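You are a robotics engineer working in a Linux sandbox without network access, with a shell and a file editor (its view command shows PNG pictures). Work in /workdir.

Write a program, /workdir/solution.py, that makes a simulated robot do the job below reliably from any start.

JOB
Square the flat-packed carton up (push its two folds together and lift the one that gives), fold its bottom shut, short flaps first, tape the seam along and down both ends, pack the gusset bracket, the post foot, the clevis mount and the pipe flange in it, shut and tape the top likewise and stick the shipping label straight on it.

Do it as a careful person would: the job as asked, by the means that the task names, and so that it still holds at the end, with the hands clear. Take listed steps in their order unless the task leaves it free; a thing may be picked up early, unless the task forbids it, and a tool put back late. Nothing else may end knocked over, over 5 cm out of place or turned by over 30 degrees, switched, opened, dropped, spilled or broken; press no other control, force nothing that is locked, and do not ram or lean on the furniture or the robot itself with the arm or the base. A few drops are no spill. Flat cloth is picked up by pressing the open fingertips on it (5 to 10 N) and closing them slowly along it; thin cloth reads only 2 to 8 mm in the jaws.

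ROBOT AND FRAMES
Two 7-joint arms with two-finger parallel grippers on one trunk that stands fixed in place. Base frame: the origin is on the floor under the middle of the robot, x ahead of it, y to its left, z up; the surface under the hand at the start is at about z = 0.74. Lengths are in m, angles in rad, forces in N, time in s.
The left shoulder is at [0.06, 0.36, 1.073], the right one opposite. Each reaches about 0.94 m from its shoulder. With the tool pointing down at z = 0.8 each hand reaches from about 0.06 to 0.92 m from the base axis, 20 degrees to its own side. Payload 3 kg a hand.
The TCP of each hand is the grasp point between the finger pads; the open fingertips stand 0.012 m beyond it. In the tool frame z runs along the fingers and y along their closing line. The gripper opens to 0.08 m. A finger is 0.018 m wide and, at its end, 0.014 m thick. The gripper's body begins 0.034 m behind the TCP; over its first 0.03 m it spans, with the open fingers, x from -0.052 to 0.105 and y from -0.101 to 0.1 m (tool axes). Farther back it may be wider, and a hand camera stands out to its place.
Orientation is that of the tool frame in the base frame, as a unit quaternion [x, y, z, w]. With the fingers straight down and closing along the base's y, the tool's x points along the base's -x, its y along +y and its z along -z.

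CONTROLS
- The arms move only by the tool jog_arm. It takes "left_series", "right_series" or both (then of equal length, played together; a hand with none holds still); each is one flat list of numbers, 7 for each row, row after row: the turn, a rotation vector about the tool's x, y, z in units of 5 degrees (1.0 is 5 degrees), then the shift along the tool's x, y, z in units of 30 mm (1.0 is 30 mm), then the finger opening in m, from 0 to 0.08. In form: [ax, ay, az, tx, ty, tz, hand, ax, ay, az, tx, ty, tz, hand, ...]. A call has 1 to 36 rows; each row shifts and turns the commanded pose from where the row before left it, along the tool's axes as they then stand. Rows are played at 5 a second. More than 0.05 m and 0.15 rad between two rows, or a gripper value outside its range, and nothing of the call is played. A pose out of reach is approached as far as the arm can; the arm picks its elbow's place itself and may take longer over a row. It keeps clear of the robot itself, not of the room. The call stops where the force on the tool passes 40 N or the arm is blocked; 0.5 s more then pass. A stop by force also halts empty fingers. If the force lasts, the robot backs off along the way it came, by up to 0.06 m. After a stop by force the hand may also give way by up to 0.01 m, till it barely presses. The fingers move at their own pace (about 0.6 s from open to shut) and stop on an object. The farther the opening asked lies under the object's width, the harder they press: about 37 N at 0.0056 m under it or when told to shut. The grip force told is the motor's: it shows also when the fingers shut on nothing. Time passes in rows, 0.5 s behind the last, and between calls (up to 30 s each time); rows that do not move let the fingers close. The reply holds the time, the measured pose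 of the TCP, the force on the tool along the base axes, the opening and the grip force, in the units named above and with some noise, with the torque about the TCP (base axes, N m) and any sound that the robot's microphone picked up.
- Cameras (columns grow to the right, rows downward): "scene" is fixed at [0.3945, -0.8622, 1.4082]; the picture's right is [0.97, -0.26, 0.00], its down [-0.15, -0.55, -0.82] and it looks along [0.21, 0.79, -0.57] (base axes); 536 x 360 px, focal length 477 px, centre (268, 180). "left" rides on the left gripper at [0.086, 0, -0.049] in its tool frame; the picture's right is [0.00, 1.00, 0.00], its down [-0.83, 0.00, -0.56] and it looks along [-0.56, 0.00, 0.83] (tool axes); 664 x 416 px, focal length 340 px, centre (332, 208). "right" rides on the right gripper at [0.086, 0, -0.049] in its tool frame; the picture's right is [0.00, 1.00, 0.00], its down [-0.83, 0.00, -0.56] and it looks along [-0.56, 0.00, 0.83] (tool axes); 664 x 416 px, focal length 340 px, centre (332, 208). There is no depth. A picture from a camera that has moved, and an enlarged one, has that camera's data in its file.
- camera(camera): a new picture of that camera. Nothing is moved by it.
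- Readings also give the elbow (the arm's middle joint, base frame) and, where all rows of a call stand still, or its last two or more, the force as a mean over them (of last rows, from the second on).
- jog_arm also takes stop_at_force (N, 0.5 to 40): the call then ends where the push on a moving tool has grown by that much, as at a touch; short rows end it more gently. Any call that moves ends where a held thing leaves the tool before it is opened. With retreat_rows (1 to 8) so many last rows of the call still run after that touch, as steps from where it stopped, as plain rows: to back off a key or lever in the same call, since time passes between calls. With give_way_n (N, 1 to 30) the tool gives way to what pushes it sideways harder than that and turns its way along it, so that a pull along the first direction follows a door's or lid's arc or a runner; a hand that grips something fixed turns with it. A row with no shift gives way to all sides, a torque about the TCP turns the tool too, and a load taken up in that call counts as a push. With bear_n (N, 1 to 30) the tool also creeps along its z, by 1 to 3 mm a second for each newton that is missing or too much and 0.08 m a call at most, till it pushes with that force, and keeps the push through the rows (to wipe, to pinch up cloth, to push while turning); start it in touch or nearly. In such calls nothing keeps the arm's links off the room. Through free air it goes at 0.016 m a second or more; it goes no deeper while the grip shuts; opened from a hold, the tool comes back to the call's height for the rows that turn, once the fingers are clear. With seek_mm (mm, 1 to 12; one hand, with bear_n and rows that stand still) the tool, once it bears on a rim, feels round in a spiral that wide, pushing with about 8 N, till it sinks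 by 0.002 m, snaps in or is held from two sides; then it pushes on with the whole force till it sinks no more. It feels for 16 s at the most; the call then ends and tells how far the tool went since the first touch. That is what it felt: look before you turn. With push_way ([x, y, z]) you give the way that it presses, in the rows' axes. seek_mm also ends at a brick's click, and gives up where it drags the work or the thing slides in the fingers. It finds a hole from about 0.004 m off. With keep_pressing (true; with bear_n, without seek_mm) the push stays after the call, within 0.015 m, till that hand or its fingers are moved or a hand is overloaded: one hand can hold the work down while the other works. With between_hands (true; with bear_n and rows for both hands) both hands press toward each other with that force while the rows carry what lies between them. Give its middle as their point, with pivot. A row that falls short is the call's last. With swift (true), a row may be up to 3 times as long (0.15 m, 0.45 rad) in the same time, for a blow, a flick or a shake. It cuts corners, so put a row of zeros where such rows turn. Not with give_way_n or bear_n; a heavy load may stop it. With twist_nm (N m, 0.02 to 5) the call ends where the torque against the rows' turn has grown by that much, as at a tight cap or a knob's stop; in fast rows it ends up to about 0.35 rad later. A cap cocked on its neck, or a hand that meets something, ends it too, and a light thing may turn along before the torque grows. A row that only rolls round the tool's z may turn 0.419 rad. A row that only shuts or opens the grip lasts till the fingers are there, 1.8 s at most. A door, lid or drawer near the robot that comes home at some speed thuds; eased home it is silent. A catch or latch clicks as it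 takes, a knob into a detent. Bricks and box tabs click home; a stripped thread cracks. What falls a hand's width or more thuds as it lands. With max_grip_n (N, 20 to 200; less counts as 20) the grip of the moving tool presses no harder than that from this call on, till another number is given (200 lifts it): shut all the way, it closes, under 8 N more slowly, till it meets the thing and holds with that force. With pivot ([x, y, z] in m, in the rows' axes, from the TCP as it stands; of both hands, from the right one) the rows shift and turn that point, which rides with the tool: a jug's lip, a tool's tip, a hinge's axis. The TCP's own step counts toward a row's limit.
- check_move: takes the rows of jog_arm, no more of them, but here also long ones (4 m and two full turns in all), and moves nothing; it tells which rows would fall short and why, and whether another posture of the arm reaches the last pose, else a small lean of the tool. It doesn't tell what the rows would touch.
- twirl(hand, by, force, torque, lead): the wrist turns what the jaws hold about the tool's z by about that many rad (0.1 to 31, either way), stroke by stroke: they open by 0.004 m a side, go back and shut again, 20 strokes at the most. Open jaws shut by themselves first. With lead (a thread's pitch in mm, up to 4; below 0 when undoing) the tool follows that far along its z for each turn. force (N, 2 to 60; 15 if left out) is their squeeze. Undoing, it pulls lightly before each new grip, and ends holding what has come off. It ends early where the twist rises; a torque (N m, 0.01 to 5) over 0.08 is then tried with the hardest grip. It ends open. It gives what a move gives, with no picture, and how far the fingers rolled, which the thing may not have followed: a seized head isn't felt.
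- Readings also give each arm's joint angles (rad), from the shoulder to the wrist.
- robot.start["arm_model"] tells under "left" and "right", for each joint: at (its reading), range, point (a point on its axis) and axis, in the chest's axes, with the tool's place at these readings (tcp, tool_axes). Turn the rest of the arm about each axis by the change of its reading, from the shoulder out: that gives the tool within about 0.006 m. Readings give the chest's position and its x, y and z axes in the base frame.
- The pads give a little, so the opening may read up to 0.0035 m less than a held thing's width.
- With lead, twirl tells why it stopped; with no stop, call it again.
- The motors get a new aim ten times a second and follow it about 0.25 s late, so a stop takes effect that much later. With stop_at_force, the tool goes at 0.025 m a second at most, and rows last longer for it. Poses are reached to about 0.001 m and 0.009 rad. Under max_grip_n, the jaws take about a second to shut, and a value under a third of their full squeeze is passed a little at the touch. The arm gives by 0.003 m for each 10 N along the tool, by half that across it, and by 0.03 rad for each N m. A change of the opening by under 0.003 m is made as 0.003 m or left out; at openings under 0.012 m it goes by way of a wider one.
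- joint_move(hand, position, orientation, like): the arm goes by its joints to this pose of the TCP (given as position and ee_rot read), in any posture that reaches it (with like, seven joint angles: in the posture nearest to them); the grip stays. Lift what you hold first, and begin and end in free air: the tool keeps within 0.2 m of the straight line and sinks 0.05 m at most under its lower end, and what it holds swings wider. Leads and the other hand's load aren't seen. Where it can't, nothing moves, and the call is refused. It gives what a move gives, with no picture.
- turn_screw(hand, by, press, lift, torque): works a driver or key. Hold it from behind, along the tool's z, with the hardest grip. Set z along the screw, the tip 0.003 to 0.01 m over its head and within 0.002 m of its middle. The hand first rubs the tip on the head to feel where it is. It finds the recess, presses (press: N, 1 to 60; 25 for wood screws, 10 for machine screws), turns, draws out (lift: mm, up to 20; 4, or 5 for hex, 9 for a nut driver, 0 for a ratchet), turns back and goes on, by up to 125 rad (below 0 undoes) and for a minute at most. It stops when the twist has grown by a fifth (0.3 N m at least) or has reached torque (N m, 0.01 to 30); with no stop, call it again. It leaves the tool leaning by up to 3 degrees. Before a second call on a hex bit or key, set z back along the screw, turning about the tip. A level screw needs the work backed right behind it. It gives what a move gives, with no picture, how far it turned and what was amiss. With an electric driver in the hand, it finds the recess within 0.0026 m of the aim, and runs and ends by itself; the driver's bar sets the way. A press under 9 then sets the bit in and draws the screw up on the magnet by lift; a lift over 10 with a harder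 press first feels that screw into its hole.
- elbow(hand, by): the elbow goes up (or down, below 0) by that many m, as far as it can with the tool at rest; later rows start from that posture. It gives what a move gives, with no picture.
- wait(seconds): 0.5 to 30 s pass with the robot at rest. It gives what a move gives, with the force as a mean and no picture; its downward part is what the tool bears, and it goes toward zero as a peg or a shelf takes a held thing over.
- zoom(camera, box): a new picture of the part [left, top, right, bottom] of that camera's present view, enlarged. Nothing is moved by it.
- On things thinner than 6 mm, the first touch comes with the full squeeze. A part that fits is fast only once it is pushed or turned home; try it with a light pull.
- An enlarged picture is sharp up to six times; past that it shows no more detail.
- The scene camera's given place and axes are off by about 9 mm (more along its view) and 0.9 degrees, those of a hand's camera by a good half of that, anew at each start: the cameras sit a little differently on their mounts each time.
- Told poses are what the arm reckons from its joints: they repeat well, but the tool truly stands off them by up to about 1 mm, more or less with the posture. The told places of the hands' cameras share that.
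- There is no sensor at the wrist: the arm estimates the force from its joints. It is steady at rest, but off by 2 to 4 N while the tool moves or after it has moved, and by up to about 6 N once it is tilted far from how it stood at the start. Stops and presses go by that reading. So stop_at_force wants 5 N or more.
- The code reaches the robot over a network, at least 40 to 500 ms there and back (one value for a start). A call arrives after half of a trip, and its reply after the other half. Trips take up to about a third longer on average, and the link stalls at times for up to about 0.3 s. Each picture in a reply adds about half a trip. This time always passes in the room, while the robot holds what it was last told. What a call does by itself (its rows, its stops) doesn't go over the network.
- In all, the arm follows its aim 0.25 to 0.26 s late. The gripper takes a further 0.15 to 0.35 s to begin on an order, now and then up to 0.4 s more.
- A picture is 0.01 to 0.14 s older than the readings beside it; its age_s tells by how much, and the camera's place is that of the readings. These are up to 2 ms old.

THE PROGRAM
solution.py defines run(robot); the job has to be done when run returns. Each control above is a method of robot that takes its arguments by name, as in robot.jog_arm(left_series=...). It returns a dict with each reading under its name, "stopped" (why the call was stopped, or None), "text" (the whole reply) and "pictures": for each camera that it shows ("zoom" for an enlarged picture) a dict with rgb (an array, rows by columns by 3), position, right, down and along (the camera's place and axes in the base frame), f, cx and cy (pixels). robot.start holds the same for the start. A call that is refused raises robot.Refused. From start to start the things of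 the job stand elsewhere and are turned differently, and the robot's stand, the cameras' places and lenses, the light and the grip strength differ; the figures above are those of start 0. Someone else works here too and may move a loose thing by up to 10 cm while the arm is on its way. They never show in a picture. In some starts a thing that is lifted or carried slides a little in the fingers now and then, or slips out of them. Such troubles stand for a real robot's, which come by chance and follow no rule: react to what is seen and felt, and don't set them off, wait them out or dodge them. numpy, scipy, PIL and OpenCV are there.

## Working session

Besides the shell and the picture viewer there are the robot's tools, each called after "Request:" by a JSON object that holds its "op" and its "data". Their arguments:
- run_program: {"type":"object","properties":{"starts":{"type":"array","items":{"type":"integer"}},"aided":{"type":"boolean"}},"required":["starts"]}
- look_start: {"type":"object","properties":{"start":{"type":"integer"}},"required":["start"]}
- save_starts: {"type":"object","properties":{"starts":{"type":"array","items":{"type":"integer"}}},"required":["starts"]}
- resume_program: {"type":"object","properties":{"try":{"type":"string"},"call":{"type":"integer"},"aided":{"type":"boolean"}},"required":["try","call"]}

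Start 0 reads:
time: 0.0
left_position: [0.5839, 0.1864, 0.9955]
left_ee_rot: [0.0, 1.0, 0.0, 0.0]
left_force: [0.0, 0.0, 0.0]
left_moment: [0.0, 0.0, 0.0]
left_opening: 0.08
left_finger_force: 0.0
left_joint angles: [0.202, 0.099, 0.119, 2.15, -0.016, 0.892, 0.33]
left_elbow: [0.169, 0.3281, 1.3789]
right_position: [0.6358, -0.2773, 0.9767]
right_ee_rot: [0.0, 1.0, 0.0, 0.0]
right_force: [0.0, 0.0, 0.0]
right_moment: [0.0, 0.0, 0.0]
right_opening: 0.08
right_finger_force: 0.0
right_joint angles: [0.11, 0.206, 0.035, 2.056, -0.009, 0.878, 0.148]
right_elbow: [0.204, -0.3408, 1.365]
chest position: [0.0002, -0.0001, 1.073]
chest axes: [[1.0, -0.0002, 0.0], [0.0002, 1.0, 0.0], [0.0, 0.0, 1.0]]
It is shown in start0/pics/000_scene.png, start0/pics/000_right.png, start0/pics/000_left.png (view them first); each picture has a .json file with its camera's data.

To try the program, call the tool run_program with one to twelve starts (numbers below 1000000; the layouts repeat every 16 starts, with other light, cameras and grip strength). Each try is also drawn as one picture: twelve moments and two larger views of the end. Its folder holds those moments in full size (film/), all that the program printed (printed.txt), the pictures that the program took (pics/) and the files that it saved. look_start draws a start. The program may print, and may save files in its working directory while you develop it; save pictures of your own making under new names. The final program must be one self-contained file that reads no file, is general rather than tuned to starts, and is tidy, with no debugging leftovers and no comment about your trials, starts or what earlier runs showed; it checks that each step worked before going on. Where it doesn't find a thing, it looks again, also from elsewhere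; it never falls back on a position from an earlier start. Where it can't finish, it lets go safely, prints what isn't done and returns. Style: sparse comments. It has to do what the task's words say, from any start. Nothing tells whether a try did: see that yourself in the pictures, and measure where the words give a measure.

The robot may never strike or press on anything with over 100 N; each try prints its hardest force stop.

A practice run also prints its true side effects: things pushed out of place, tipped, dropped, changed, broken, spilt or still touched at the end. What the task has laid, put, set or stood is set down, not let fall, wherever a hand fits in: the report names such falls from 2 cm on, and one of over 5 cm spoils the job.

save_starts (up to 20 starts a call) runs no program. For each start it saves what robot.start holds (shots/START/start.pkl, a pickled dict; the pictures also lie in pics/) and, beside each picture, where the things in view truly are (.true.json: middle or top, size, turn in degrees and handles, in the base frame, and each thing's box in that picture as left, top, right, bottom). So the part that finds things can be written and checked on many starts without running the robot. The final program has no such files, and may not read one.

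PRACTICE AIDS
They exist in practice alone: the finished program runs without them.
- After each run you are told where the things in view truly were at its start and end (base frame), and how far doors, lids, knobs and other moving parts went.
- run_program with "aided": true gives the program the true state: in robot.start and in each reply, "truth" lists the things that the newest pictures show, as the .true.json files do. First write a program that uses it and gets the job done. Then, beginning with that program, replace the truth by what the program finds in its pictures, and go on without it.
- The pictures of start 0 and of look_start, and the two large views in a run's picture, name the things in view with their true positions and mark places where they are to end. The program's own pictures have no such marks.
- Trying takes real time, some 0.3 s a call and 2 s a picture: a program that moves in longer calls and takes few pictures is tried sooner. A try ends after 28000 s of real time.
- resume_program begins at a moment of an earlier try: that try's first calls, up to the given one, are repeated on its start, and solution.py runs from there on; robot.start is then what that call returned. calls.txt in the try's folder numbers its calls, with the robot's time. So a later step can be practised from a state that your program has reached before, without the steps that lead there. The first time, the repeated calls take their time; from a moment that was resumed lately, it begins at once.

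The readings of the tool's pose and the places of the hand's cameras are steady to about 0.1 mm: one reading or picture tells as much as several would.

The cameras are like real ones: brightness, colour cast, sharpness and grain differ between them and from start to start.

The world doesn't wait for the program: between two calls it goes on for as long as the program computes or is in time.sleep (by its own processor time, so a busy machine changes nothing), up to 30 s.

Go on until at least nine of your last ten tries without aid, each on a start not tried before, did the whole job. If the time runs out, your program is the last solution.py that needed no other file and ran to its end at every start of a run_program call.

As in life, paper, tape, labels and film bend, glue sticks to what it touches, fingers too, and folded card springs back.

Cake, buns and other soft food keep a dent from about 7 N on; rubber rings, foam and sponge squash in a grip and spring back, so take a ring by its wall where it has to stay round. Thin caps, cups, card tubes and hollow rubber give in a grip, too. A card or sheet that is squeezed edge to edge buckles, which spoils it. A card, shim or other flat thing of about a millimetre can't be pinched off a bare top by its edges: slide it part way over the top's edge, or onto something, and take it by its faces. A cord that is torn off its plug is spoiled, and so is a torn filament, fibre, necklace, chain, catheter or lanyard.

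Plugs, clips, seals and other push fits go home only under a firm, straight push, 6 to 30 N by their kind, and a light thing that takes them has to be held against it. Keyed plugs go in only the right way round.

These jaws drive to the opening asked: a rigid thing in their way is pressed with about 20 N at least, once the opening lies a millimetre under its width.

```bash
cd /workdir; ls -laR . | head -50; cat start0/pics/*.json; nproc; free -g; python3 --version
```

```text
.:
total 16
drwxr-xr-x  4 agent agent 4096 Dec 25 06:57 .
drwxr-xr-x 22 root  root  4096 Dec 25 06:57 ..
drwxr-xr-x  2 agent agent 4096 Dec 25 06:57 pics
drwxr-xr-x  3 agent agent 4096 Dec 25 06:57 start0

./pics:
total 8
drwxr-xr-x 2 agent agent 4096 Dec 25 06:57 .
drwxr-xr-x 4 agent agent 4096 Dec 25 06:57 ..

./start0:
total 12
drwxr-xr-x 3 agent agent 4096 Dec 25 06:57 .
drwxr-xr-x 4 agent agent 4096 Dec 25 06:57 ..
drwxr-xr-x 2 agent agent 4096 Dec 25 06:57 pics

./start0/pics:
total 976
drwxr-xr-x 2 agent agent   4096 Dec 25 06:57 .
drwxr-xr-x 3 agent agent   4096 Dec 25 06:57 ..
-rw-r--r-- 1 agent agent    194 Jan  1  1970 000_left.json
-rw-r--r-- 1 agent agent 309058 Jan  1  1970 000_left.png
-rw-r--r-- 1 agent agent    195 Jan  1  1970 000_right.json
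-rw-r--r-- 1 agent agent 393147 Jan  1  1970 000_right.png
-rw-r--r-- 1 agent agent    197 Jan  1  1970 000_scene.json
-rw-r--r-- 1 agent agent 273654 Jan  1  1970 000_scene.png
{"position": [0.4977, 0.1862, 1.0443], "right": [0.001, 1.0, 0.0017], "down": [0.8275, -0.0018, 0.5614], "along": [0.5614, 0.0008, -0.8275], "f": 339.7, "cx": 332.0, "cy": 208.0, "age_s": 0.045}{"position": [0.5506, -0.2772, 1.026], "right": [0.0008, 1.0, 0.0017], "down": [0.8274, -0.0016, 0.5617], "along": [0.5617, 0.0009, -0.8274], "f": 339.7, "cx": 332.0, "cy": 208.0, "age_s": 0.041}{"position": [0.3945, -0.8622, 1.4082], "right": [0.9657, -0.2596, 0.0], "down": [-0.1486, -0.5527, -0.82], "along": [0.2129, 0.7919, -0.5724], "f": 476.7, "cx": 268.0, "cy": 180.0, "age_s": 0.048}2
               total        used        free      shared  buff/cache   available
Mem:               3           0           3           0           0           3
Swap:              0           0           0
Python 3.13.15
```

View /workdir/start0/pics/000_scene.png

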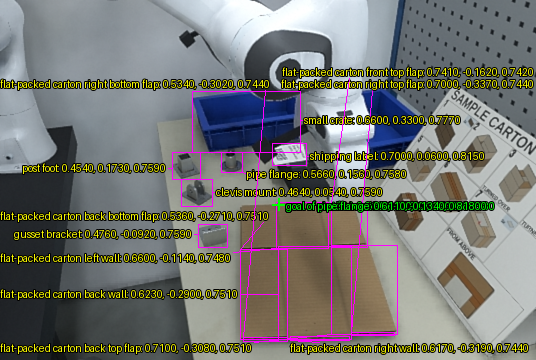

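View /workdir/start0/pics/000_right.png

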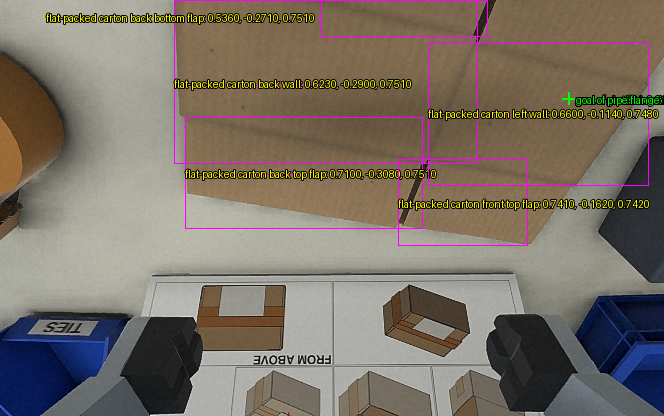

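View /workdir/start0/pics/000_left.png

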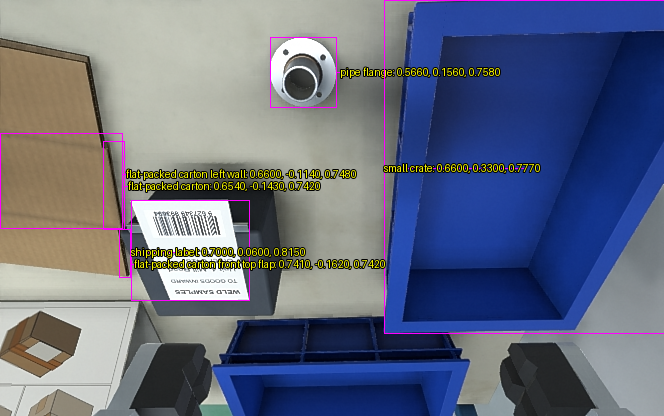

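Request:
{"op": "save_starts", "data": {"starts": [0,1,2,3,4,5,6,7,8,9,10,11,12,13,14,15]}}

```text
shots/0: start.pkl, pics/000_scene.true.json, pics/000_right.true.json, pics/000_left.true.json
shots/1: start.pkl, pics/000_scene.true.json, pics/000_right.true.json, pics/000_left.true.json
shots/2: start.pkl, pics/000_scene.true.json, pics/000_right.true.json, pics/000_left.true.json
shots/3: start.pkl, pics/000_scene.true.json, pics/000_right.true.json, pics/000_left.true.json
shots/4: start.pkl, pics/000_scene.true.json, pics/000_right.true.json, pics/000_left.true.json
shots/5: start.pkl, pics/000_scene.true.json, pics/000_right.true.json, pics/000_left.true.json
shots/6: start.pkl, pics/000_scene.true.json, pics/000_right.true.json, pics/000_left.true.json
shots/7: start.pkl, pics/000_scene.true.json, pics/000_right.true.json, pics/000_left.true.json
shots/8: start.pkl, pics/000_scene.true.json, pics/000_right.true.json, pics/000_left.true.json
shots/9: start.pkl, pics/000_scene.true.json, pics/000_right.true.json, pics/000_left.true.json
shots/10: start.pkl, pics/000_scene.true.json, pics/000_right.true.json, pics/000_left.true.json
shots/11: start.pkl, pics/000_scene.true.json, pics/000_right.true.json, pics/000_left.true.json
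shots/12: start.pkl, pics/000_scene.true.json, pics/000_right.true.json, pics/000_left.true.json
shots/13: start.pkl, pics/000_scene.true.json, pics/000_right.true.json, pics/000_left.true.json
shots/14: start.pkl, pics/000_scene.true.json, pics/000_right.true.json, pics/000_left.true.json
shots/15: start.pkl, pics/000_scene.true.json, pics/000_right.true.json, pics/000_left.true.json
```

Request:
{"op": "look_start", "data": {"start": 1}}

```text
time: 0.0
left_position: [0.5063, 0.3914, 0.9909]
left_ee_rot: [0.0, 1.0, 0.0, 0.0]
left_force: [0.0, 0.0, 0.0]
left_moment: [0.0, 0.0, 0.0]
left_opening: 0.0801
left_finger_force: 0.1
left_joint angles: [-0.105, -0.188, 0.035, 2.508, 0.009, 0.822, -0.077]
left_elbow: [0.0821, 0.3592, 1.3989]
right_position: [0.4785, -0.0805, 0.997]
right_ee_rot: [0.0, 1.0, 0.0, 0.0]
right_force: [0.0, 0.0, 0.0]
right_moment: [0.0, 0.0, 0.0]
right_opening: 0.0801
right_finger_force: 0.1
right_joint angles: [0.51, -0.038, 0.08, 2.32, 0.003, 0.86, 0.586]
right_elbow: [0.1179, -0.3199, 1.392]
chest position: [-0.0, 0.0001, 1.0728]
chest axes: [[1.0, -0.0002, 0.0], [0.0002, 1.0, 0.0], [0.0, 0.0, 1.0]]
pictures: runs/002_start1/pics/000_scene.png, runs/002_start1/pics/000_right.png, runs/002_start1/pics/000_left.png
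```

```bash
cd /workdir; ls -R shots/0 runs; for f in shots/0/pics/*.true.json; do echo $f; python3 -c "
import json,sys
d=json.load(open('$f'))
for x in (d if isinstance(d,list) else d.items()): print(x)
"; done; python3 -c "
import pickle
d=pickle.load(open('shots/0/start.pkl','rb'))
for k,v in d.items():
    if k=='pictures':
        for c,p in v.items(): print(c,{a:(b if a!='rgb' else b.shape) for a,b in p.items()})
    else: print(k,':',v)
"
```

```text
runs:
002_start1

runs/002_start1:
pics

runs/002_start1/pics:
000_left.json
000_left.png
000_right.json
000_right.png
000_scene.json
000_scene.png

shots/0:
pics
start.pkl

shots/0/pics:
000_left.json
000_left.png
000_left.true.json
000_right.json
000_right.png
000_right.true.json
000_scene.json
000_scene.png
000_scene.true.json
shots/0/pics/000_left.true.json
('time_s', 0.0)
('things', [{'name': 'flat-packed carton', 'centre': [0.654, -0.143, 0.742], 'size': [0.21, 0.101, 0.004], 'yaw': -102.0, 'tilt': 0, 'foot_top_z': [0.74, 0.743], 'box': [103, 141, 124, 229]}, {'name': 'gusset bracket', 'centre': [0.476, -0.092, 0.759], 'size': [0.06, 0.048, 0.038], 'yaw': 95.0, 'tilt': 0, 'foot_top_z': [0.74, 0.778]}, {'name': 'flat-packed carton inside', 'top': [0.611, -0.134, 0.818], 'size': [0.198, 0.138], 'yaw': -102.0}, {'name': 'post foot', 'centre': [0.454, 0.173, 0.759], 'size': [0.07, 0.05, 0.038], 'yaw': -78.0, 'tilt': 0, 'foot_top_z': [0.74, 0.778]}, {'name': 'clevis mount', 'centre': [0.464, 0.054, 0.759], 'size': [0.064, 0.044, 0.038], 'yaw': 125.0, 'tilt': 0, 'foot_top_z': [0.74, 0.778]}, {'name': 'pipe flange', 'centre': [0.566, 0.156, 0.758], 'size': [0.054, 0.054, 0.036], 'yaw': 127.0, 'tilt': 0, 'foot_top_z': [0.74, 0.776], 'box': [270, 37, 336, 107]}, {'name': 'shipping label', 'centre': [0.7, 0.06, 0.815],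 'size': [0.076, 0.114, 0.0], 'yaw': -90.0, 'tilt': 0, 'foot_top_z': [0.814, 0.816], 'box': [131, 200, 249, 300]}, {'name': 'flat-packed carton back wall', 'centre': [0.623, -0.29, 0.751], 'moves': 'turns', 'axis': [-0.98, 0.21, 0.0], 'pivot': [0.601, -0.393, 0.749], 'now': 178.0, 'shut_open': [90.0, 0.0]}, {'name': 'flat-packed carton right wall', 'centre': [0.617, -0.319, 0.744], 'moves': 'turns', 'axis': [-0.98, 0.21, 0.0], 'pivot': [0.632, -0.246, 0.743], 'now': 2.0, 'shut_open': [90.0, 0.0]}, {'name': 'flat-packed carton back top flap', 'centre': [0.71, -0.308, 0.751], 'handles': [[0.739, -0.314, 0.751]], 'moves': 'turns', 'axis': [0.21, 0.98, 0.0], 'pivot': [0.673, -0.3, 0.751], 'now': 0.0, 'shut_open': [90.0, 0.0]}, {'name': 'flat-packed carton back bottom flap', 'centre': [0.536, -0.271, 0.751], 'handles': [[0.5, -0.298, 0.751]], 'moves': 'turns', 'axis': [-0.21, -0.98, 0.0], 'pivot': [0.573, -0.279, 0.751], 'now': 0.0, 'shut_open': [90.0, 0.0]}, {'name': 'flat-packed carton right top flap', 'centre': [0.7, -0.337, 0.744], 'handles': [[0.729, -0.343, 0.744]], 'moves': 'turns', 'axis': [-0.21, -0.98, 0.03], 'pivot': [0.662, -0.329, 0.744], 'now': -0.0, 'shut_open': [90.0, 0.0]}, {'name': 'flat-packed carton right bottom flap', 'centre': [0.534, -0.302, 0.744], 'handles': [[0.509, -0.272, 0.744]], 'moves': 'turns', 'axis': [0.21, 0.98, -0.03], 'pivot': [0.571, -0.31, 0.744], 'now': -0.0, 'shut_open': [90.0, 0.0]}, {'name': 'small crate', 'centre': [0.66, 0.33, 0.777], 'size': [0.3, 0.2, 0.075], 'yaw': 1.0, 'tilt': 0, 'foot_top_z': [0.74, 0.815], 'box': [384, 0, 664, 333]}, {'name': 'flat-packed carton left wall', 'centre': [0.66, -0.114, 0.748], 'moves': 'turns', 'axis': [-0.98, 0.21, 0.0], 'pivot': [0.645, -0.187, 0.749], 'now': 2.0, 'shut_open': [90.0, 0.0], 'box':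 [0, 133, 122, 228]}, {'name': 'flat-packed carton front top flap', 'centre': [0.741, -0.162, 0.742], 'handles': [[0.77, -0.168, 0.742]], 'moves': 'turns', 'axis': [-0.21, -0.98, 0.0], 'pivot': [0.704, -0.154, 0.742], 'now': 0.0, 'shut_open': [90.0, 0.0], 'box': [119, 229, 130, 277]}])
shots/0/pics/000_right.true.json
('time_s', 0.0)
('things', [{'name': 'flat-packed carton', 'centre': [0.654, -0.143, 0.742], 'size': [0.21, 0.101, 0.004], 'yaw': -102.0, 'tilt': 0, 'foot_top_z': [0.74, 0.743]}, {'name': 'gusset bracket', 'centre': [0.476, -0.092, 0.759], 'size': [0.06, 0.048, 0.038], 'yaw': 95.0, 'tilt': 0, 'foot_top_z': [0.74, 0.778]}, {'name': 'flat-packed carton inside', 'top': [0.611, -0.134, 0.818], 'size': [0.198, 0.138], 'yaw': -102.0}, {'name': 'post foot', 'centre': [0.454, 0.173, 0.759], 'size': [0.07, 0.05, 0.038], 'yaw': -78.0, 'tilt': 0, 'foot_top_z': [0.74, 0.778]}, {'name': 'clevis mount', 'centre': [0.464, 0.054, 0.759], 'size': [0.064, 0.044, 0.038], 'yaw': 125.0, 'tilt': 0, 'foot_top_z': [0.74, 0.778]}, {'name': 'pipe flange', 'centre': [0.566, 0.156, 0.758], 'size': [0.054, 0.054, 0.036], 'yaw': 127.0, 'tilt': 0, 'foot_top_z': [0.74, 0.776]}, {'name': 'shipping label', 'centre': [0.7, 0.06, 0.815], 'size': [0.076, 0.114, 0.0], 'yaw': -90.0, 'tilt': 0, 'foot_top_z': [0.814, 0.816]}, {'name': 'flat-packed carton back wall', 'centre': [0.623, -0.29, 0.751], 'moves': 'turns', 'axis': [-0.98, 0.21, 0.0], 'pivot': [0.601, -0.393, 0.749], 'now': 178.0, 'shut_open': [90.0, 0.0], 'box': [174, 0, 477, 163]}, {'name': 'flat-packed carton right wall', 'centre': [0.617, -0.319, 0.744], 'moves': 'turns', 'axis': [-0.98, 0.21, 0.0], 'pivot': [0.632, -0.246, 0.743], 'now': 2.0, 'shut_open': [90.0, 0.0]}, {'name': 'flat-packed carton back top flap', 'centre': [0.71, -0.308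, 0.751], 'handles': [[0.739, -0.314, 0.751]], 'moves': 'turns', 'axis': [0.21, 0.98, 0.0], 'pivot': [0.673, -0.3, 0.751], 'now': 0.0, 'shut_open': [90.0, 0.0], 'box': [185, 117, 422, 228]}, {'name': 'flat-packed carton back bottom flap', 'centre': [0.536, -0.271, 0.751], 'handles': [[0.5, -0.298, 0.751]], 'moves': 'turns', 'axis': [-0.21, -0.98, 0.0], 'pivot': [0.573, -0.279, 0.751], 'now': 0.0, 'shut_open': [90.0, 0.0], 'box': [321, 0, 487, 36]}, {'name': 'flat-packed carton right top flap', 'centre': [0.7, -0.337, 0.744], 'handles': [[0.729, -0.343, 0.744]], 'moves': 'turns', 'axis': [-0.21, -0.98, 0.03], 'pivot': [0.662, -0.329, 0.744], 'now': -0.0, 'shut_open': [90.0, 0.0]}, {'name': 'flat-packed carton right bottom flap', 'centre': [0.534, -0.302, 0.744], 'handles': [[0.509, -0.272, 0.744]], 'moves': 'turns', 'axis': [0.21, 0.98, -0.03], 'pivot': [0.571, -0.31, 0.744], 'now': -0.0, 'shut_open': [90.0, 0.0]}, {'name': 'small crate', 'centre': [0.66, 0.33, 0.777], 'size': [0.3, 0.2, 0.075], 'yaw': 1.0, 'tilt': 0, 'foot_top_z': [0.74, 0.815]}, {'name': 'flat-packed carton left wall', 'centre': [0.66, -0.114, 0.748], 'moves': 'turns', 'axis': [-0.98, 0.21, 0.0], 'pivot': [0.645, -0.187, 0.749], 'now': 2.0, 'shut_open': [90.0, 0.0], 'box': [428, 42, 648, 185]}, {'name': 'flat-packed carton front top flap', 'centre': [0.741, -0.162, 0.742], 'handles': [[0.77, -0.168, 0.742]], 'moves': 'turns', 'axis': [-0.21, -0.98, 0.0], 'pivot': [0.704, -0.154, 0.742], 'now': 0.0, 'shut_open': [90.0, 0.0], 'box': [398, 159, 527, 245]}])
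shots/0/pics/000_scene.true.json
('time_s', 0.0)
('things', [{'name': 'flat-packed carton', 'centre': [0.654, -0.143, 0.742], 'size': [0.21, 0.101, 0.004], 'yaw': -102.0, 'tilt': 0, 'foot_top_z': [0.74, 0.743]}, {'name': 'gusset bracket', 'centre': [0.476, -0.092, 0.759], 'size': [0.06, 0.048, 0.038], 'yaw': 95.0, 'tilt': 0, 'foot_top_z': [0.74, 0.778], 'box': [198, 224, 227, 247]}, {'name': 'flat-packed carton inside', 'top': [0.611, -0.134, 0.818], 'size': [0.198, 0.138], 'yaw': -102.0}, {'name': 'post foot', 'centre': [0.454, 0.173, 0.759], 'size': [0.07, 0.05, 0.038], 'yaw': -78.0, 'tilt': 0, 'foot_top_z': [0.74, 0.778], 'box': [172, 152, 200, 179]}, {'name': 'clevis mount', 'centre': [0.464, 0.054, 0.759], 'size': [0.064, 0.044, 0.038], 'yaw': 125.0, 'tilt': 0, 'foot_top_z': [0.74, 0.778], 'box': [181, 179, 212, 206]}, {'name': 'pipe flange', 'centre': [0.566, 0.156, 0.758], 'size': [0.054, 0.054, 0.036], 'yaw': 127.0, 'tilt': 0, 'foot_top_z': [0.74, 0.776], 'box': [221, 152, 242, 172]}, {'name': 'shipping label', 'centre': [0.7, 0.06, 0.815], 'size': [0.076, 0.114, 0.0], 'yaw': -90.0, 'tilt': 0, 'foot_top_z': [0.814, 0.816], 'box': [272, 143, 306, 165]}, {'name': 'flat-packed carton back wall', 'centre': [0.623, -0.29, 0.751], 'moves': 'turns', 'axis': [-0.98, 0.21, 0.0], 'pivot': [0.601, -0.393, 0.749], 'now': 178.0, 'shut_open': [90.0, 0.0], 'box': [278, 246, 351, 339]}, {'name': 'flat-packed carton right wall', 'centre': [0.617, -0.319, 0.744], 'moves': 'turns', 'axis': [-0.98, 0.21, 0.0], 'pivot': [0.632, -0.246, 0.743], 'now': 2.0, 'shut_open': [90.0, 0.0], 'box': [290, 336, 349, 340]}, {'name': 'flat-packed carton back top flap', 'centre': [0.71, -0.308, 0.751], 'handles': [[0.739, -0.314, 0.751]], 'moves': 'turns', 'axis': [0.21, 0.98, 0.0], 'pivot': [0.673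, -0.3, 0.751], 'now': 0.0, 'shut_open': [90.0, 0.0], 'box': [331, 245, 397, 334]}, {'name': 'flat-packed carton back bottom flap', 'centre': [0.536, -0.271, 0.751], 'handles': [[0.5, -0.298, 0.751]], 'moves': 'turns', 'axis': [-0.21, -0.98, 0.0], 'pivot': [0.573, -0.279, 0.751], 'now': 0.0, 'shut_open': [90.0, 0.0], 'box': [240, 249, 287, 339]}, {'name': 'flat-packed carton right top flap', 'centre': [0.7, -0.337, 0.744], 'handles': [[0.729, -0.343, 0.744]], 'moves': 'turns', 'axis': [-0.21, -0.98, 0.03], 'pivot': [0.662, -0.329, 0.744], 'now': -0.0, 'shut_open': [90.0, 0.0], 'box': [351, 332, 394, 335]}, {'name': 'flat-packed carton right bottom flap', 'centre': [0.534, -0.302, 0.744], 'handles': [[0.509, -0.272, 0.744]], 'moves': 'turns', 'axis': [0.21, 0.98, -0.03], 'pivot': [0.571, -0.31, 0.744], 'now': -0.0, 'shut_open': [90.0, 0.0], 'box': [243, 337, 287, 341]}, {'name': 'small crate', 'centre': [0.66, 0.33, 0.777], 'size': [0.3, 0.2, 0.075], 'yaw': 1.0, 'tilt': 0, 'foot_top_z': [0.74, 0.815], 'box': [192, 91, 300, 152]}, {'name': 'flat-packed carton left wall', 'centre': [0.66, -0.114, 0.748], 'moves': 'turns', 'axis': [-0.98, 0.21, 0.0], 'pivot': [0.645, -0.187, 0.749], 'now': 2.0, 'shut_open': [90.0, 0.0], 'box': [276, 202, 328, 248]}, {'name': 'flat-packed carton front top flap', 'centre': [0.741, -0.162, 0.742], 'handles': [[0.77, -0.168, 0.742]], 'moves': 'turns', 'axis': [-0.21, -0.98, 0.0], 'pivot': [0.704, -0.154, 0.742], 'now': 0.0, 'shut_open': [90.0, 0.0], 'box': [331, 203, 367, 247]}])
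stopped : None
text : time: 0.0
left_position: [0.5839, 0.1864, 0.9955]
left_ee_rot: [0.0, 1.0, 0.0, 0.0]
left_force: [0.0, 0.0, 0.0]
left_moment: [0.0, 0.0, 0.0]
left_opening: 0.08
left_finger_force: 0.0
left_joint angles: [0.202, 0.099, 0.119, 2.15, -0.016, 0.892, 0.33]
left_elbow: [0.169, 0.3281, 1.3789]
right_position: [0.6358, -0.2773, 0.9767]
right_ee_rot: [0.0, 1.0, 0.0, 0.0]
right_force: [0.0, 0.0, 0.0]
right_moment: [0.0, 0.0, 0.0]
right_opening: 0.08
right_finger_force: 0.0
right_joint angles: [0.11, 0.206, 0.035, 2.056, -0.009, 0.878, 0.148]
right_elbow: [0.204, -0.3408, 1.365]
chest position: [0.0002, -0.0001, 1.073]
chest axes: [[1.0, -0.0002, 0.0], [0.0002, 1.0, 0.0], [0.0, 0.0, 1.0]]
time : 0.0
left_position : [0.5839, 0.1864, 0.9955]
left_ee_rot : [0.0, 1.0, 0.0, 0.0]
left_force : [0.0, 0.0, 0.0]
left_moment : [0.0, 0.0, 0.0]
left_opening : 0.08
left_finger_force : 0.0
left_joint angles : [0.202, 0.099, 0.119, 2.15, -0.016, 0.892, 0.33]
left_elbow : [0.169, 0.3281, 1.3789]
right_position : [0.6358, -0.2773, 0.9767]
right_ee_rot : [0.0, 1.0, 0.0, 0.0]
right_force : [0.0, 0.0, 0.0]
right_moment : [0.0, 0.0, 0.0]
right_opening : 0.08
right_finger_force : 0.0
right_joint angles : [0.11, 0.206, 0.035, 2.056, -0.009, 0.878, 0.148]
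right_elbow : [0.204, -0.3408, 1.365]
chest position : [0.0002, -0.0001, 1.073]
chest axes : [[1.0, -0.0002, 0.0], [0.0002, 1.0, 0.0], [0.0, 0.0, 1.0]]
scene {'position': array([ 0.3945, -0.8622,  1.4082]), 'right': array([ 0.9657, -0.2596,  0.    ]), 'down': array([-0.1486, -0.5527, -0.82  ]), 'along': array([ 0.2129,  0.7919, -0.5724]), 'f': 476.7, 'cx': 268.0, 'cy': 180.0, 'age_s': 0.048, 'rgb': (360, 536, 3)}
right {'position': array([ 0.5506, -0.2772,  1.026 ]), 'right': array([8.0e-04, 1.0e+00, 1.7e-03]), 'down': array([ 0.8274, -0.0016,  0.5617]), 'along': array([ 0.5617,  0.0009, -0.8274]), 'f': 339.7, 'cx': 332.0, 'cy': 208.0, 'age_s': 0.041, 'rgb': (416, 664, 3)}
left {'position': array([0.4977, 0.1862, 1.0443]), 'right': array([0.001 , 1.    , 0.0017]), 'down': array([ 0.8275, -0.0018,  0.5614]), 'along': array([ 5.614e-01,  8.000e-04, -8.275e-01]), 'f': 339.7, 'cx': 332.0, 'cy': 208.0, 'age_s': 0.045, 'rgb': (416, 664, 3)}
arm_model : {'left': {'at': [0.20228, 0.09913, 0.11921, 2.15112, -0.01536, 0.89239, 0.33022], 'range': [[-2.86234, 2.86234], [-1.72788, 1.72788], [-2.86234, 2.86234], [0.10472, 3.03687], [-2.86234, 2.86234], [-0.57596, 3.12414], [-3.64774, 2.07694]], 'point': [[0.06, 0.36, 0.0], [0.06, 0.36, 0.0], [0.0906, 0.3537, 0.3145], [0.1685, 0.3277, 0.3063], [0.5006, 0.2151, 0.1295], [0.5006, 0.2151, 0.1295], [0.5839, 0.1865, 0.0225]], 'axis': [[0.0, 0.0, -1.0], [0.201, 0.9796, 0.0], [-0.0969, 0.0199, -0.9951], [0.3155, 0.9488, -0.0118], [-0.7364, 0.2526, 0.6277], [0.3246, 0.9458, 0.0001], [0.0001, -0.0002, 1.0]], 'slides': [False, False, False, False, False, False, False], 'tcp': [0.5838, 0.1866, -0.0775], 'tool_axes': [[-1.0, 0.0004, 0.0001], [0.0004, 1.0, 0.0002], [-0.0001, 0.0002, -1.0]]}, 'right': {'at': [0.10943, 0.20665, 0.03421, 2.05635, -0.00855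, 0.87877, 0.1487], 'range': [[-2.86234, 2.86234], [-1.72788, 1.72788], [-2.86234, 2.86234], [0.10472, 3.03687], [-2.86234, 2.86234], [-0.57596, 3.12414], [-3.64774, 2.07694]], 'point': [[0.06, -0.36, 0.0], [0.06, -0.36, 0.0], [0.1244, -0.3529, 0.3093], [0.2044, -0.3413, 0.2924], [0.5489, -0.2904, 0.1108], [0.5489, -0.2904, 0.1108], [0.6359, -0.2773, 0.0038]], 'axis': [[0.0, 0.0, 1.0], [-0.1093, 0.994, 0.0], [0.2039, 0.0224, 0.9787], [-0.1426, 0.9898, 0.007], [0.7614, 0.1142, -0.6382], [-0.1479, 0.989, 0.0005], [-0.0002, 0.0005, -1.0]], 'slides': [False, False, False, False, False, False, False], 'tcp': [0.6359, -0.2772, -0.0962], 'tool_axes': [[-1.0, 0.0003, 0.0002], [0.0003, 1.0, 0.0005], [-0.0002, 0.0005, -1.0]]}}
```

```bash
cd /workdir; mkdir -p tmp; cat > tmp/mont.py <<'E'
import pickle,numpy as np,sys
from PIL import Image
ims=[]
for s in range(16):
    d=pickle.load(open(f'shots/{s}/start.pkl','rb'))
    ims.append(d['pictures']['scene']['rgb'])
for k in range(2):
    M=np.vstack([np.hstack(ims[k*8+r*3:k*8+r*3+3] if r<2 else ims[k*8+6:k*8+8]+[ims[0]*0]) for r in range(3)])
    Image.fromarray(M).save(f'tmp/scene{k}.png')
E
python3 tmp/mont.py
python3 - <<'E'
import json,pickle
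for s in range(16):
    d=json.load(open(f'/workdir/shots/{s}/pics/000_scene.true.json'))
    T={t['name']:t for t in d['things']}
    st=pickle.load(open(f'/workdir/shots/{s}/start.pkl','rb'))
    print(s,'cam',st['pictures']['scene']['position'].round(2),'chest',st['chest position'])
    for n,t in T.items():
        if 'moves' in t: continue
        print('   ',n[-14:],t.get('centre',t.get('top')),t['size'],t['yaw'])
E
```

```text
0 cam [ 0.39 -0.86  1.41] chest [0.0002, -0.0001, 1.073]
    -packed carton [0.654, -0.143, 0.742] [0.21, 0.101, 0.004] -102.0
    gusset bracket [0.476, -0.092, 0.759] [0.06, 0.048, 0.038] 95.0
     carton inside [0.611, -0.134, 0.818] [0.198, 0.138] -102.0
    post foot [0.454, 0.173, 0.759] [0.07, 0.05, 0.038] -78.0
    clevis mount [0.464, 0.054, 0.759] [0.064, 0.044, 0.038] 125.0
    pipe flange [0.566, 0.156, 0.758] [0.054, 0.054, 0.036] 127.0
    shipping label [0.7, 0.06, 0.815] [0.076, 0.114, 0.0] -90.0
    small crate [0.66, 0.33, 0.777] [0.3, 0.2, 0.075] 1.0
1 cam [ 0.41 -0.57  1.51] chest [-0.0, 0.0001, 1.0728]
    -packed carton [0.672, -0.034, 0.742] [0.21, 0.101, 0.004] -107.0
    gusset bracket [0.438, 0.126, 0.759] [0.06, 0.048, 0.038] -109.0
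     carton inside [0.63, -0.021, 0.818] [0.198, 0.138] -107.0
    post foot [0.491, 0.256, 0.759] [0.07, 0.05, 0.038] -90.0
    clevis mount [0.549, 0.155, 0.759] [0.064, 0.044, 0.038] -163.0
    pipe flange [0.582, 0.275, 0.758] [0.054, 0.054, 0.036] -107.0
    shipping label [0.684, 0.221, 0.815] [0.076, 0.114, 0.0] -109.0
    small crate [0.66, 0.43, 0.777] [0.3, 0.2, 0.075] 1.0
    label feeder [0.708, 0.213, 0.777] [0.12, 0.118, 0.075] -109.0
2 cam [ 0.46 -0.55  1.55] chest [0.0001, -0.0, 1.0732]
    -packed carton [0.728, -0.143, 0.742] [0.21, 0.101, 0.004] -98.0
    gusset bracket [0.659, 0.039, 0.759] [0.06, 0.048, 0.038] -94.0
     carton inside [0.684, -0.137, 0.818] [0.198, 0.138] -98.0
    post foot [0.636, 0.136, 0.759] [0.07, 0.05, 0.038] -84.0
    clevis mount [0.77, 0.068, 0.759] [0.064, 0.044, 0.038] 177.0
    pipe flange [0.744, 0.152, 0.758] [0.054, 0.054, 0.036] -90.0
    shipping label [0.881, 0.11, 0.815] [0.076, 0.114, 0.0] -74.0
    small crate [0.81, 0.38, 0.777] [0.3, 0.2, 0.075] 1.0
3 cam [ 0.54 -0.84  1.39] chest [0.0, 0.0001, 1.073]
    -packed carton [0.69, -0.175, 0.742] [0.21, 0.101, 0.004] -90.0
    gusset bracket [0.562, -0.014, 0.759] [0.06, 0.048, 0.038] 142.0
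     carton inside [0.645, -0.175, 0.818] [0.198, 0.138] -90.0
    post foot [0.532, 0.078, 0.759] [0.07, 0.05, 0.038] -94.0
    clevis mount [0.701, 0.037, 0.759] [0.064, 0.044, 0.038] 71.0
    pipe flange [0.702, 0.151, 0.758] [0.054, 0.054, 0.036] 138.0
    shipping label [0.8, 0.06, 0.815] [0.076, 0.114, 0.0] -90.0
    small crate [0.76, 0.33, 0.777] [0.3, 0.2, 0.075] 1.0
    label feeder [0.826, 0.06, 0.777] [0.12, 0.118, 0.075] -90.0
4 cam [ 0.39 -1.08  1.63] chest [0.0002, -0.0, 1.073]
    -packed carton [0.64, -0.175, 0.742] [0.21, 0.101, 0.004] -90.0
    gusset bracket [0.53, 0.03, 0.759] [0.06, 0.048, 0.038] -82.0
     carton inside [0.595, -0.175, 0.818] [0.198, 0.138] -90.0
    post foot [0.493, 0.117, 0.759] [0.07, 0.05, 0.038] 104.0
    clevis mount [0.632, -0.028, 0.759] [0.064, 0.044, 0.038] 145.0
    pipe flange [0.615, 0.126, 0.758] [0.054, 0.054, 0.036] -143.0
    shipping label [0.75, 0.06, 0.815] [0.076, 0.114, 0.0] -90.0
5 cam [ 0.24 -0.73  1.43] chest [0.0001, 0.0002, 1.0729]
    -packed carton [0.608, -0.165, 0.742] [0.21, 0.101, 0.004] -91.0
    gusset bracket [0.487, 0.012, 0.759] [0.06, 0.048, 0.038] 154.0
     carton inside [0.563, -0.164, 0.818] [0.198, 0.138] -91.0
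    post foot [0.556, 0.195, 0.759] [0.07, 0.05, 0.038] -58.0
    clevis mount [0.679, 0.214, 0.759] [0.064, 0.044, 0.038] -8.0
    pipe flange [0.575, 0.102, 0.758] [0.054, 0.054, 0.036] -161.0
    shipping label [0.7, 0.11, 0.815] [0.076, 0.114, 0.0] -90.0
    small crate [0.66, 0.38, 0.777] [0.3, 0.2, 0.075] 1.0
    label feeder [0.726, 0.11, 0.777] [0.12, 0.118, 0.075] -90.0
6 cam [ 0.22 -0.64  1.47] chest [0.0001, -0.0001, 1.0731]
    -packed carton [0.698, -0.266, 0.742] [0.21, 0.101, 0.004] -92.0
    gusset bracket [0.568, -0.095, 0.759] [0.06, 0.048, 0.038] -64.0
     carton inside [0.654, -0.264, 0.818] [0.198, 0.138] -92.0
    post foot [0.543, 0.14, 0.759] [0.07, 0.05, 0.038] 73.0
    clevis mount [0.675, -0.034, 0.759] [0.064, 0.044, 0.038] 133.0
    pipe flange [0.665, 0.134, 0.758] [0.054, 0.054, 0.036] -115.0
    shipping label [0.783, 0.034, 0.815] [0.076, 0.114, 0.0] -94.0
    small crate [0.76, 0.33, 0.777] [0.3, 0.2, 0.075] 1.0
7 cam [ 0.32 -0.72  1.49] chest [0.0, -0.0, 1.073]
    -packed carton [0.703, -0.189, 0.742] [0.21, 0.101, 0.004] -81.0
    gusset bracket [0.591, 0.071, 0.759] [0.06, 0.048, 0.038] 156.0
     carton inside [0.659, -0.197, 0.818] [0.198, 0.138] -81.0
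    post foot [0.599, 0.184, 0.759] [0.07, 0.05, 0.038] 151.0
    clevis mount [0.724, 0.068, 0.759] [0.064, 0.044, 0.038] 155.0
    pipe flange [0.713, 0.153, 0.758] [0.054, 0.054, 0.036] 149.0
    shipping label [0.85, 0.06, 0.815] [0.076, 0.114, 0.0] -90.0
    small crate [0.81, 0.33, 0.777] [0.3, 0.2, 0.075] 1.0
8 cam [ 0.18 -0.95  1.67] chest [-0.0, 0.0001, 1.0731]
    -packed carton [0.679, -0.186, 0.742] [0.21, 0.101, 0.004] -74.0
    gusset bracket [0.573, 0.014, 0.759] [0.06, 0.048, 0.038] -21.0
     carton inside [0.636, -0.198, 0.818] [0.198, 0.138] -74.0
    post foot [0.592, 0.158, 0.759] [0.07, 0.05, 0.038] 40.0
    clevis mount [0.666, -0.028, 0.759] [0.064, 0.044, 0.038] -165.0
    pipe flange [0.695, 0.098, 0.758] [0.054, 0.054, 0.036] 47.0
    shipping label [0.843, 0.016, 0.815] [0.076, 0.114, 0.0] -68.0
    small crate [0.76, 0.33, 0.777] [0.3, 0.2, 0.075] 1.0
    red tape gun [0.694, -0.546, 0.769] [0.307, 0.125, 0.058] 23.0
9 cam [ 0.37 -0.78  1.41] chest [-0.0, 0.0001, 1.0732]
    -packed carton [0.634, -0.175, 0.742] [0.21, 0.101, 0.004] -89.0
    gusset bracket [0.526, 0.013, 0.759] [0.06, 0.048, 0.038] -77.0
     carton inside [0.59, -0.176, 0.818] [0.198, 0.138] -89.0
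    post foot [0.535, 0.144, 0.759] [0.07, 0.05, 0.038] -133.0
    clevis mount [0.638, 0.041, 0.759] [0.064, 0.044, 0.038] -62.0
    pipe flange [0.647, 0.166, 0.758] [0.054, 0.054, 0.036] 52.0
    shipping label [0.77, 0.074, 0.815] [0.076, 0.114, 0.0] -108.0
10 cam [ 0.13 -0.86  1.77] chest [0.0001, 0.0001, 1.073]
    -packed carton [0.64, -0.175, 0.742] [0.21, 0.101, 0.004] -90.0
    gusset bracket [0.517, 0.029, 0.759] [0.06, 0.048, 0.038] -105.0
     carton inside [0.595, -0.175, 0.818] [0.198, 0.138] -90.0
    post foot [0.511, 0.21, 0.759] [0.07, 0.05, 0.038] -106.0
    clevis mount [0.642, 0.018, 0.759] [0.064, 0.044, 0.038] -134.0
    pipe flange [0.655, 0.166, 0.758] [0.054, 0.054, 0.036] 30.0
    shipping label [0.75, 0.06, 0.815] [0.076, 0.114, 0.0] -90.0
    small crate [0.71, 0.33, 0.777] [0.3, 0.2, 0.075] 1.0
    red tape gun [0.664, -0.573, 0.769] [0.307, 0.125, 0.058] 5.0
11 cam [ 0.29 -0.79  1.35] chest [-0.0001, -0.0001, 1.073]
    -packed carton [0.628, -0.218, 0.742] [0.21, 0.101, 0.004] -91.0
    gusset bracket [0.644, 0.065, 0.759] [0.06, 0.048, 0.038] 132.0
     carton inside [0.583, -0.218, 0.818] [0.198, 0.138] -91.0
    post foot [0.529, 0.161, 0.759] [0.07, 0.05, 0.038] 168.0
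    clevis mount [0.707, 0.173, 0.759] [0.064, 0.044, 0.038] 125.0
    pipe flange [0.538, 0.019, 0.758] [0.054, 0.054, 0.036] 30.0
    shipping label [0.79, 0.044, 0.815] [0.076, 0.114, 0.0] -121.0
12 cam [ 0.06 -0.7   1.36] chest [-0.0001, -0.0, 1.0729]
    -packed carton [0.49, -0.084, 0.742] [0.21, 0.101, 0.004] -78.0
    gusset bracket [0.54, 0.106, 0.759] [0.06, 0.048, 0.038] -42.0
     carton inside [0.446, -0.093, 0.818] [0.198, 0.138] -78.0
    post foot [0.427, 0.19, 0.759] [0.07, 0.05, 0.038] 157.0
    clevis mount [0.383, 0.286, 0.759] [0.064, 0.044, 0.038] -78.0
    pipe flange [0.569, 0.214, 0.758] [0.054, 0.054, 0.036] -164.0
    shipping label [0.671, 0.179, 0.815] [0.076, 0.114, 0.0] -112.0
    small crate [0.61, 0.43, 0.777] [0.3, 0.2, 0.075] 1.0
13 cam [ 0.46 -0.64  1.55] chest [-0.0001, 0.0002, 1.0728]
    -packed carton [0.64, -0.143, 0.742] [0.21, 0.101, 0.004] -92.0
    gusset bracket [0.519, 0.063, 0.759] [0.06, 0.048, 0.038] 74.0
     carton inside [0.595, -0.141, 0.818] [0.198, 0.138] -92.0
    post foot [0.494, 0.156, 0.759] [0.07, 0.05, 0.038] -26.0
    clevis mount [0.639, 0.051, 0.759] [0.064, 0.044, 0.038] -105.0
    pipe flange [0.604, 0.198, 0.758] [0.054, 0.054, 0.036] -120.0
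    shipping label [0.755, 0.089, 0.815] [0.076, 0.114, 0.0] -94.0
14 cam [ 0.03 -0.57  1.41] chest [0.0, 0.0001, 1.073]
    -packed carton [0.54, -0.125, 0.742] [0.21, 0.101, 0.004] -90.0
    gusset bracket [0.389, 0.055, 0.759] [0.06, 0.048, 0.038] 108.0
     carton inside [0.495, -0.125, 0.818] [0.198, 0.138] -90.0
    post foot [0.435, 0.19, 0.759] [0.07, 0.05, 0.038] -96.0
    clevis mount [0.52, 0.044, 0.759] [0.064, 0.044, 0.038] -106.0
    pipe flange [0.547, 0.165, 0.758] [0.054, 0.054, 0.036] 87.0
    shipping label [0.65, 0.11, 0.815] [0.076, 0.114, 0.0] -90.0
    label feeder [0.676, 0.11, 0.777] [0.12, 0.118, 0.075] -90.0
15 cam [ 0.22 -0.97  1.65] chest [-0.0, -0.0002, 1.073]
    -packed carton [0.596, -0.159, 0.742] [0.21, 0.101, 0.004] -114.0
    gusset bracket [0.486, 0.034, 0.759] [0.06, 0.048, 0.038] 119.0
     carton inside [0.556, -0.141, 0.818] [0.198, 0.138] -114.0
    post foot [0.481, 0.147, 0.759] [0.07, 0.05, 0.038] 0.0
    clevis mount [0.57, 0.084, 0.759] [0.064, 0.044, 0.038] -72.0
    pipe flange [0.592, 0.173, 0.758] [0.054, 0.054, 0.036] 0.0
    shipping label [0.697, 0.101, 0.815] [0.076, 0.114, 0.0] -81.0
    small crate [0.66, 0.38, 0.777] [0.3, 0.2, 0.075] 1.0
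```

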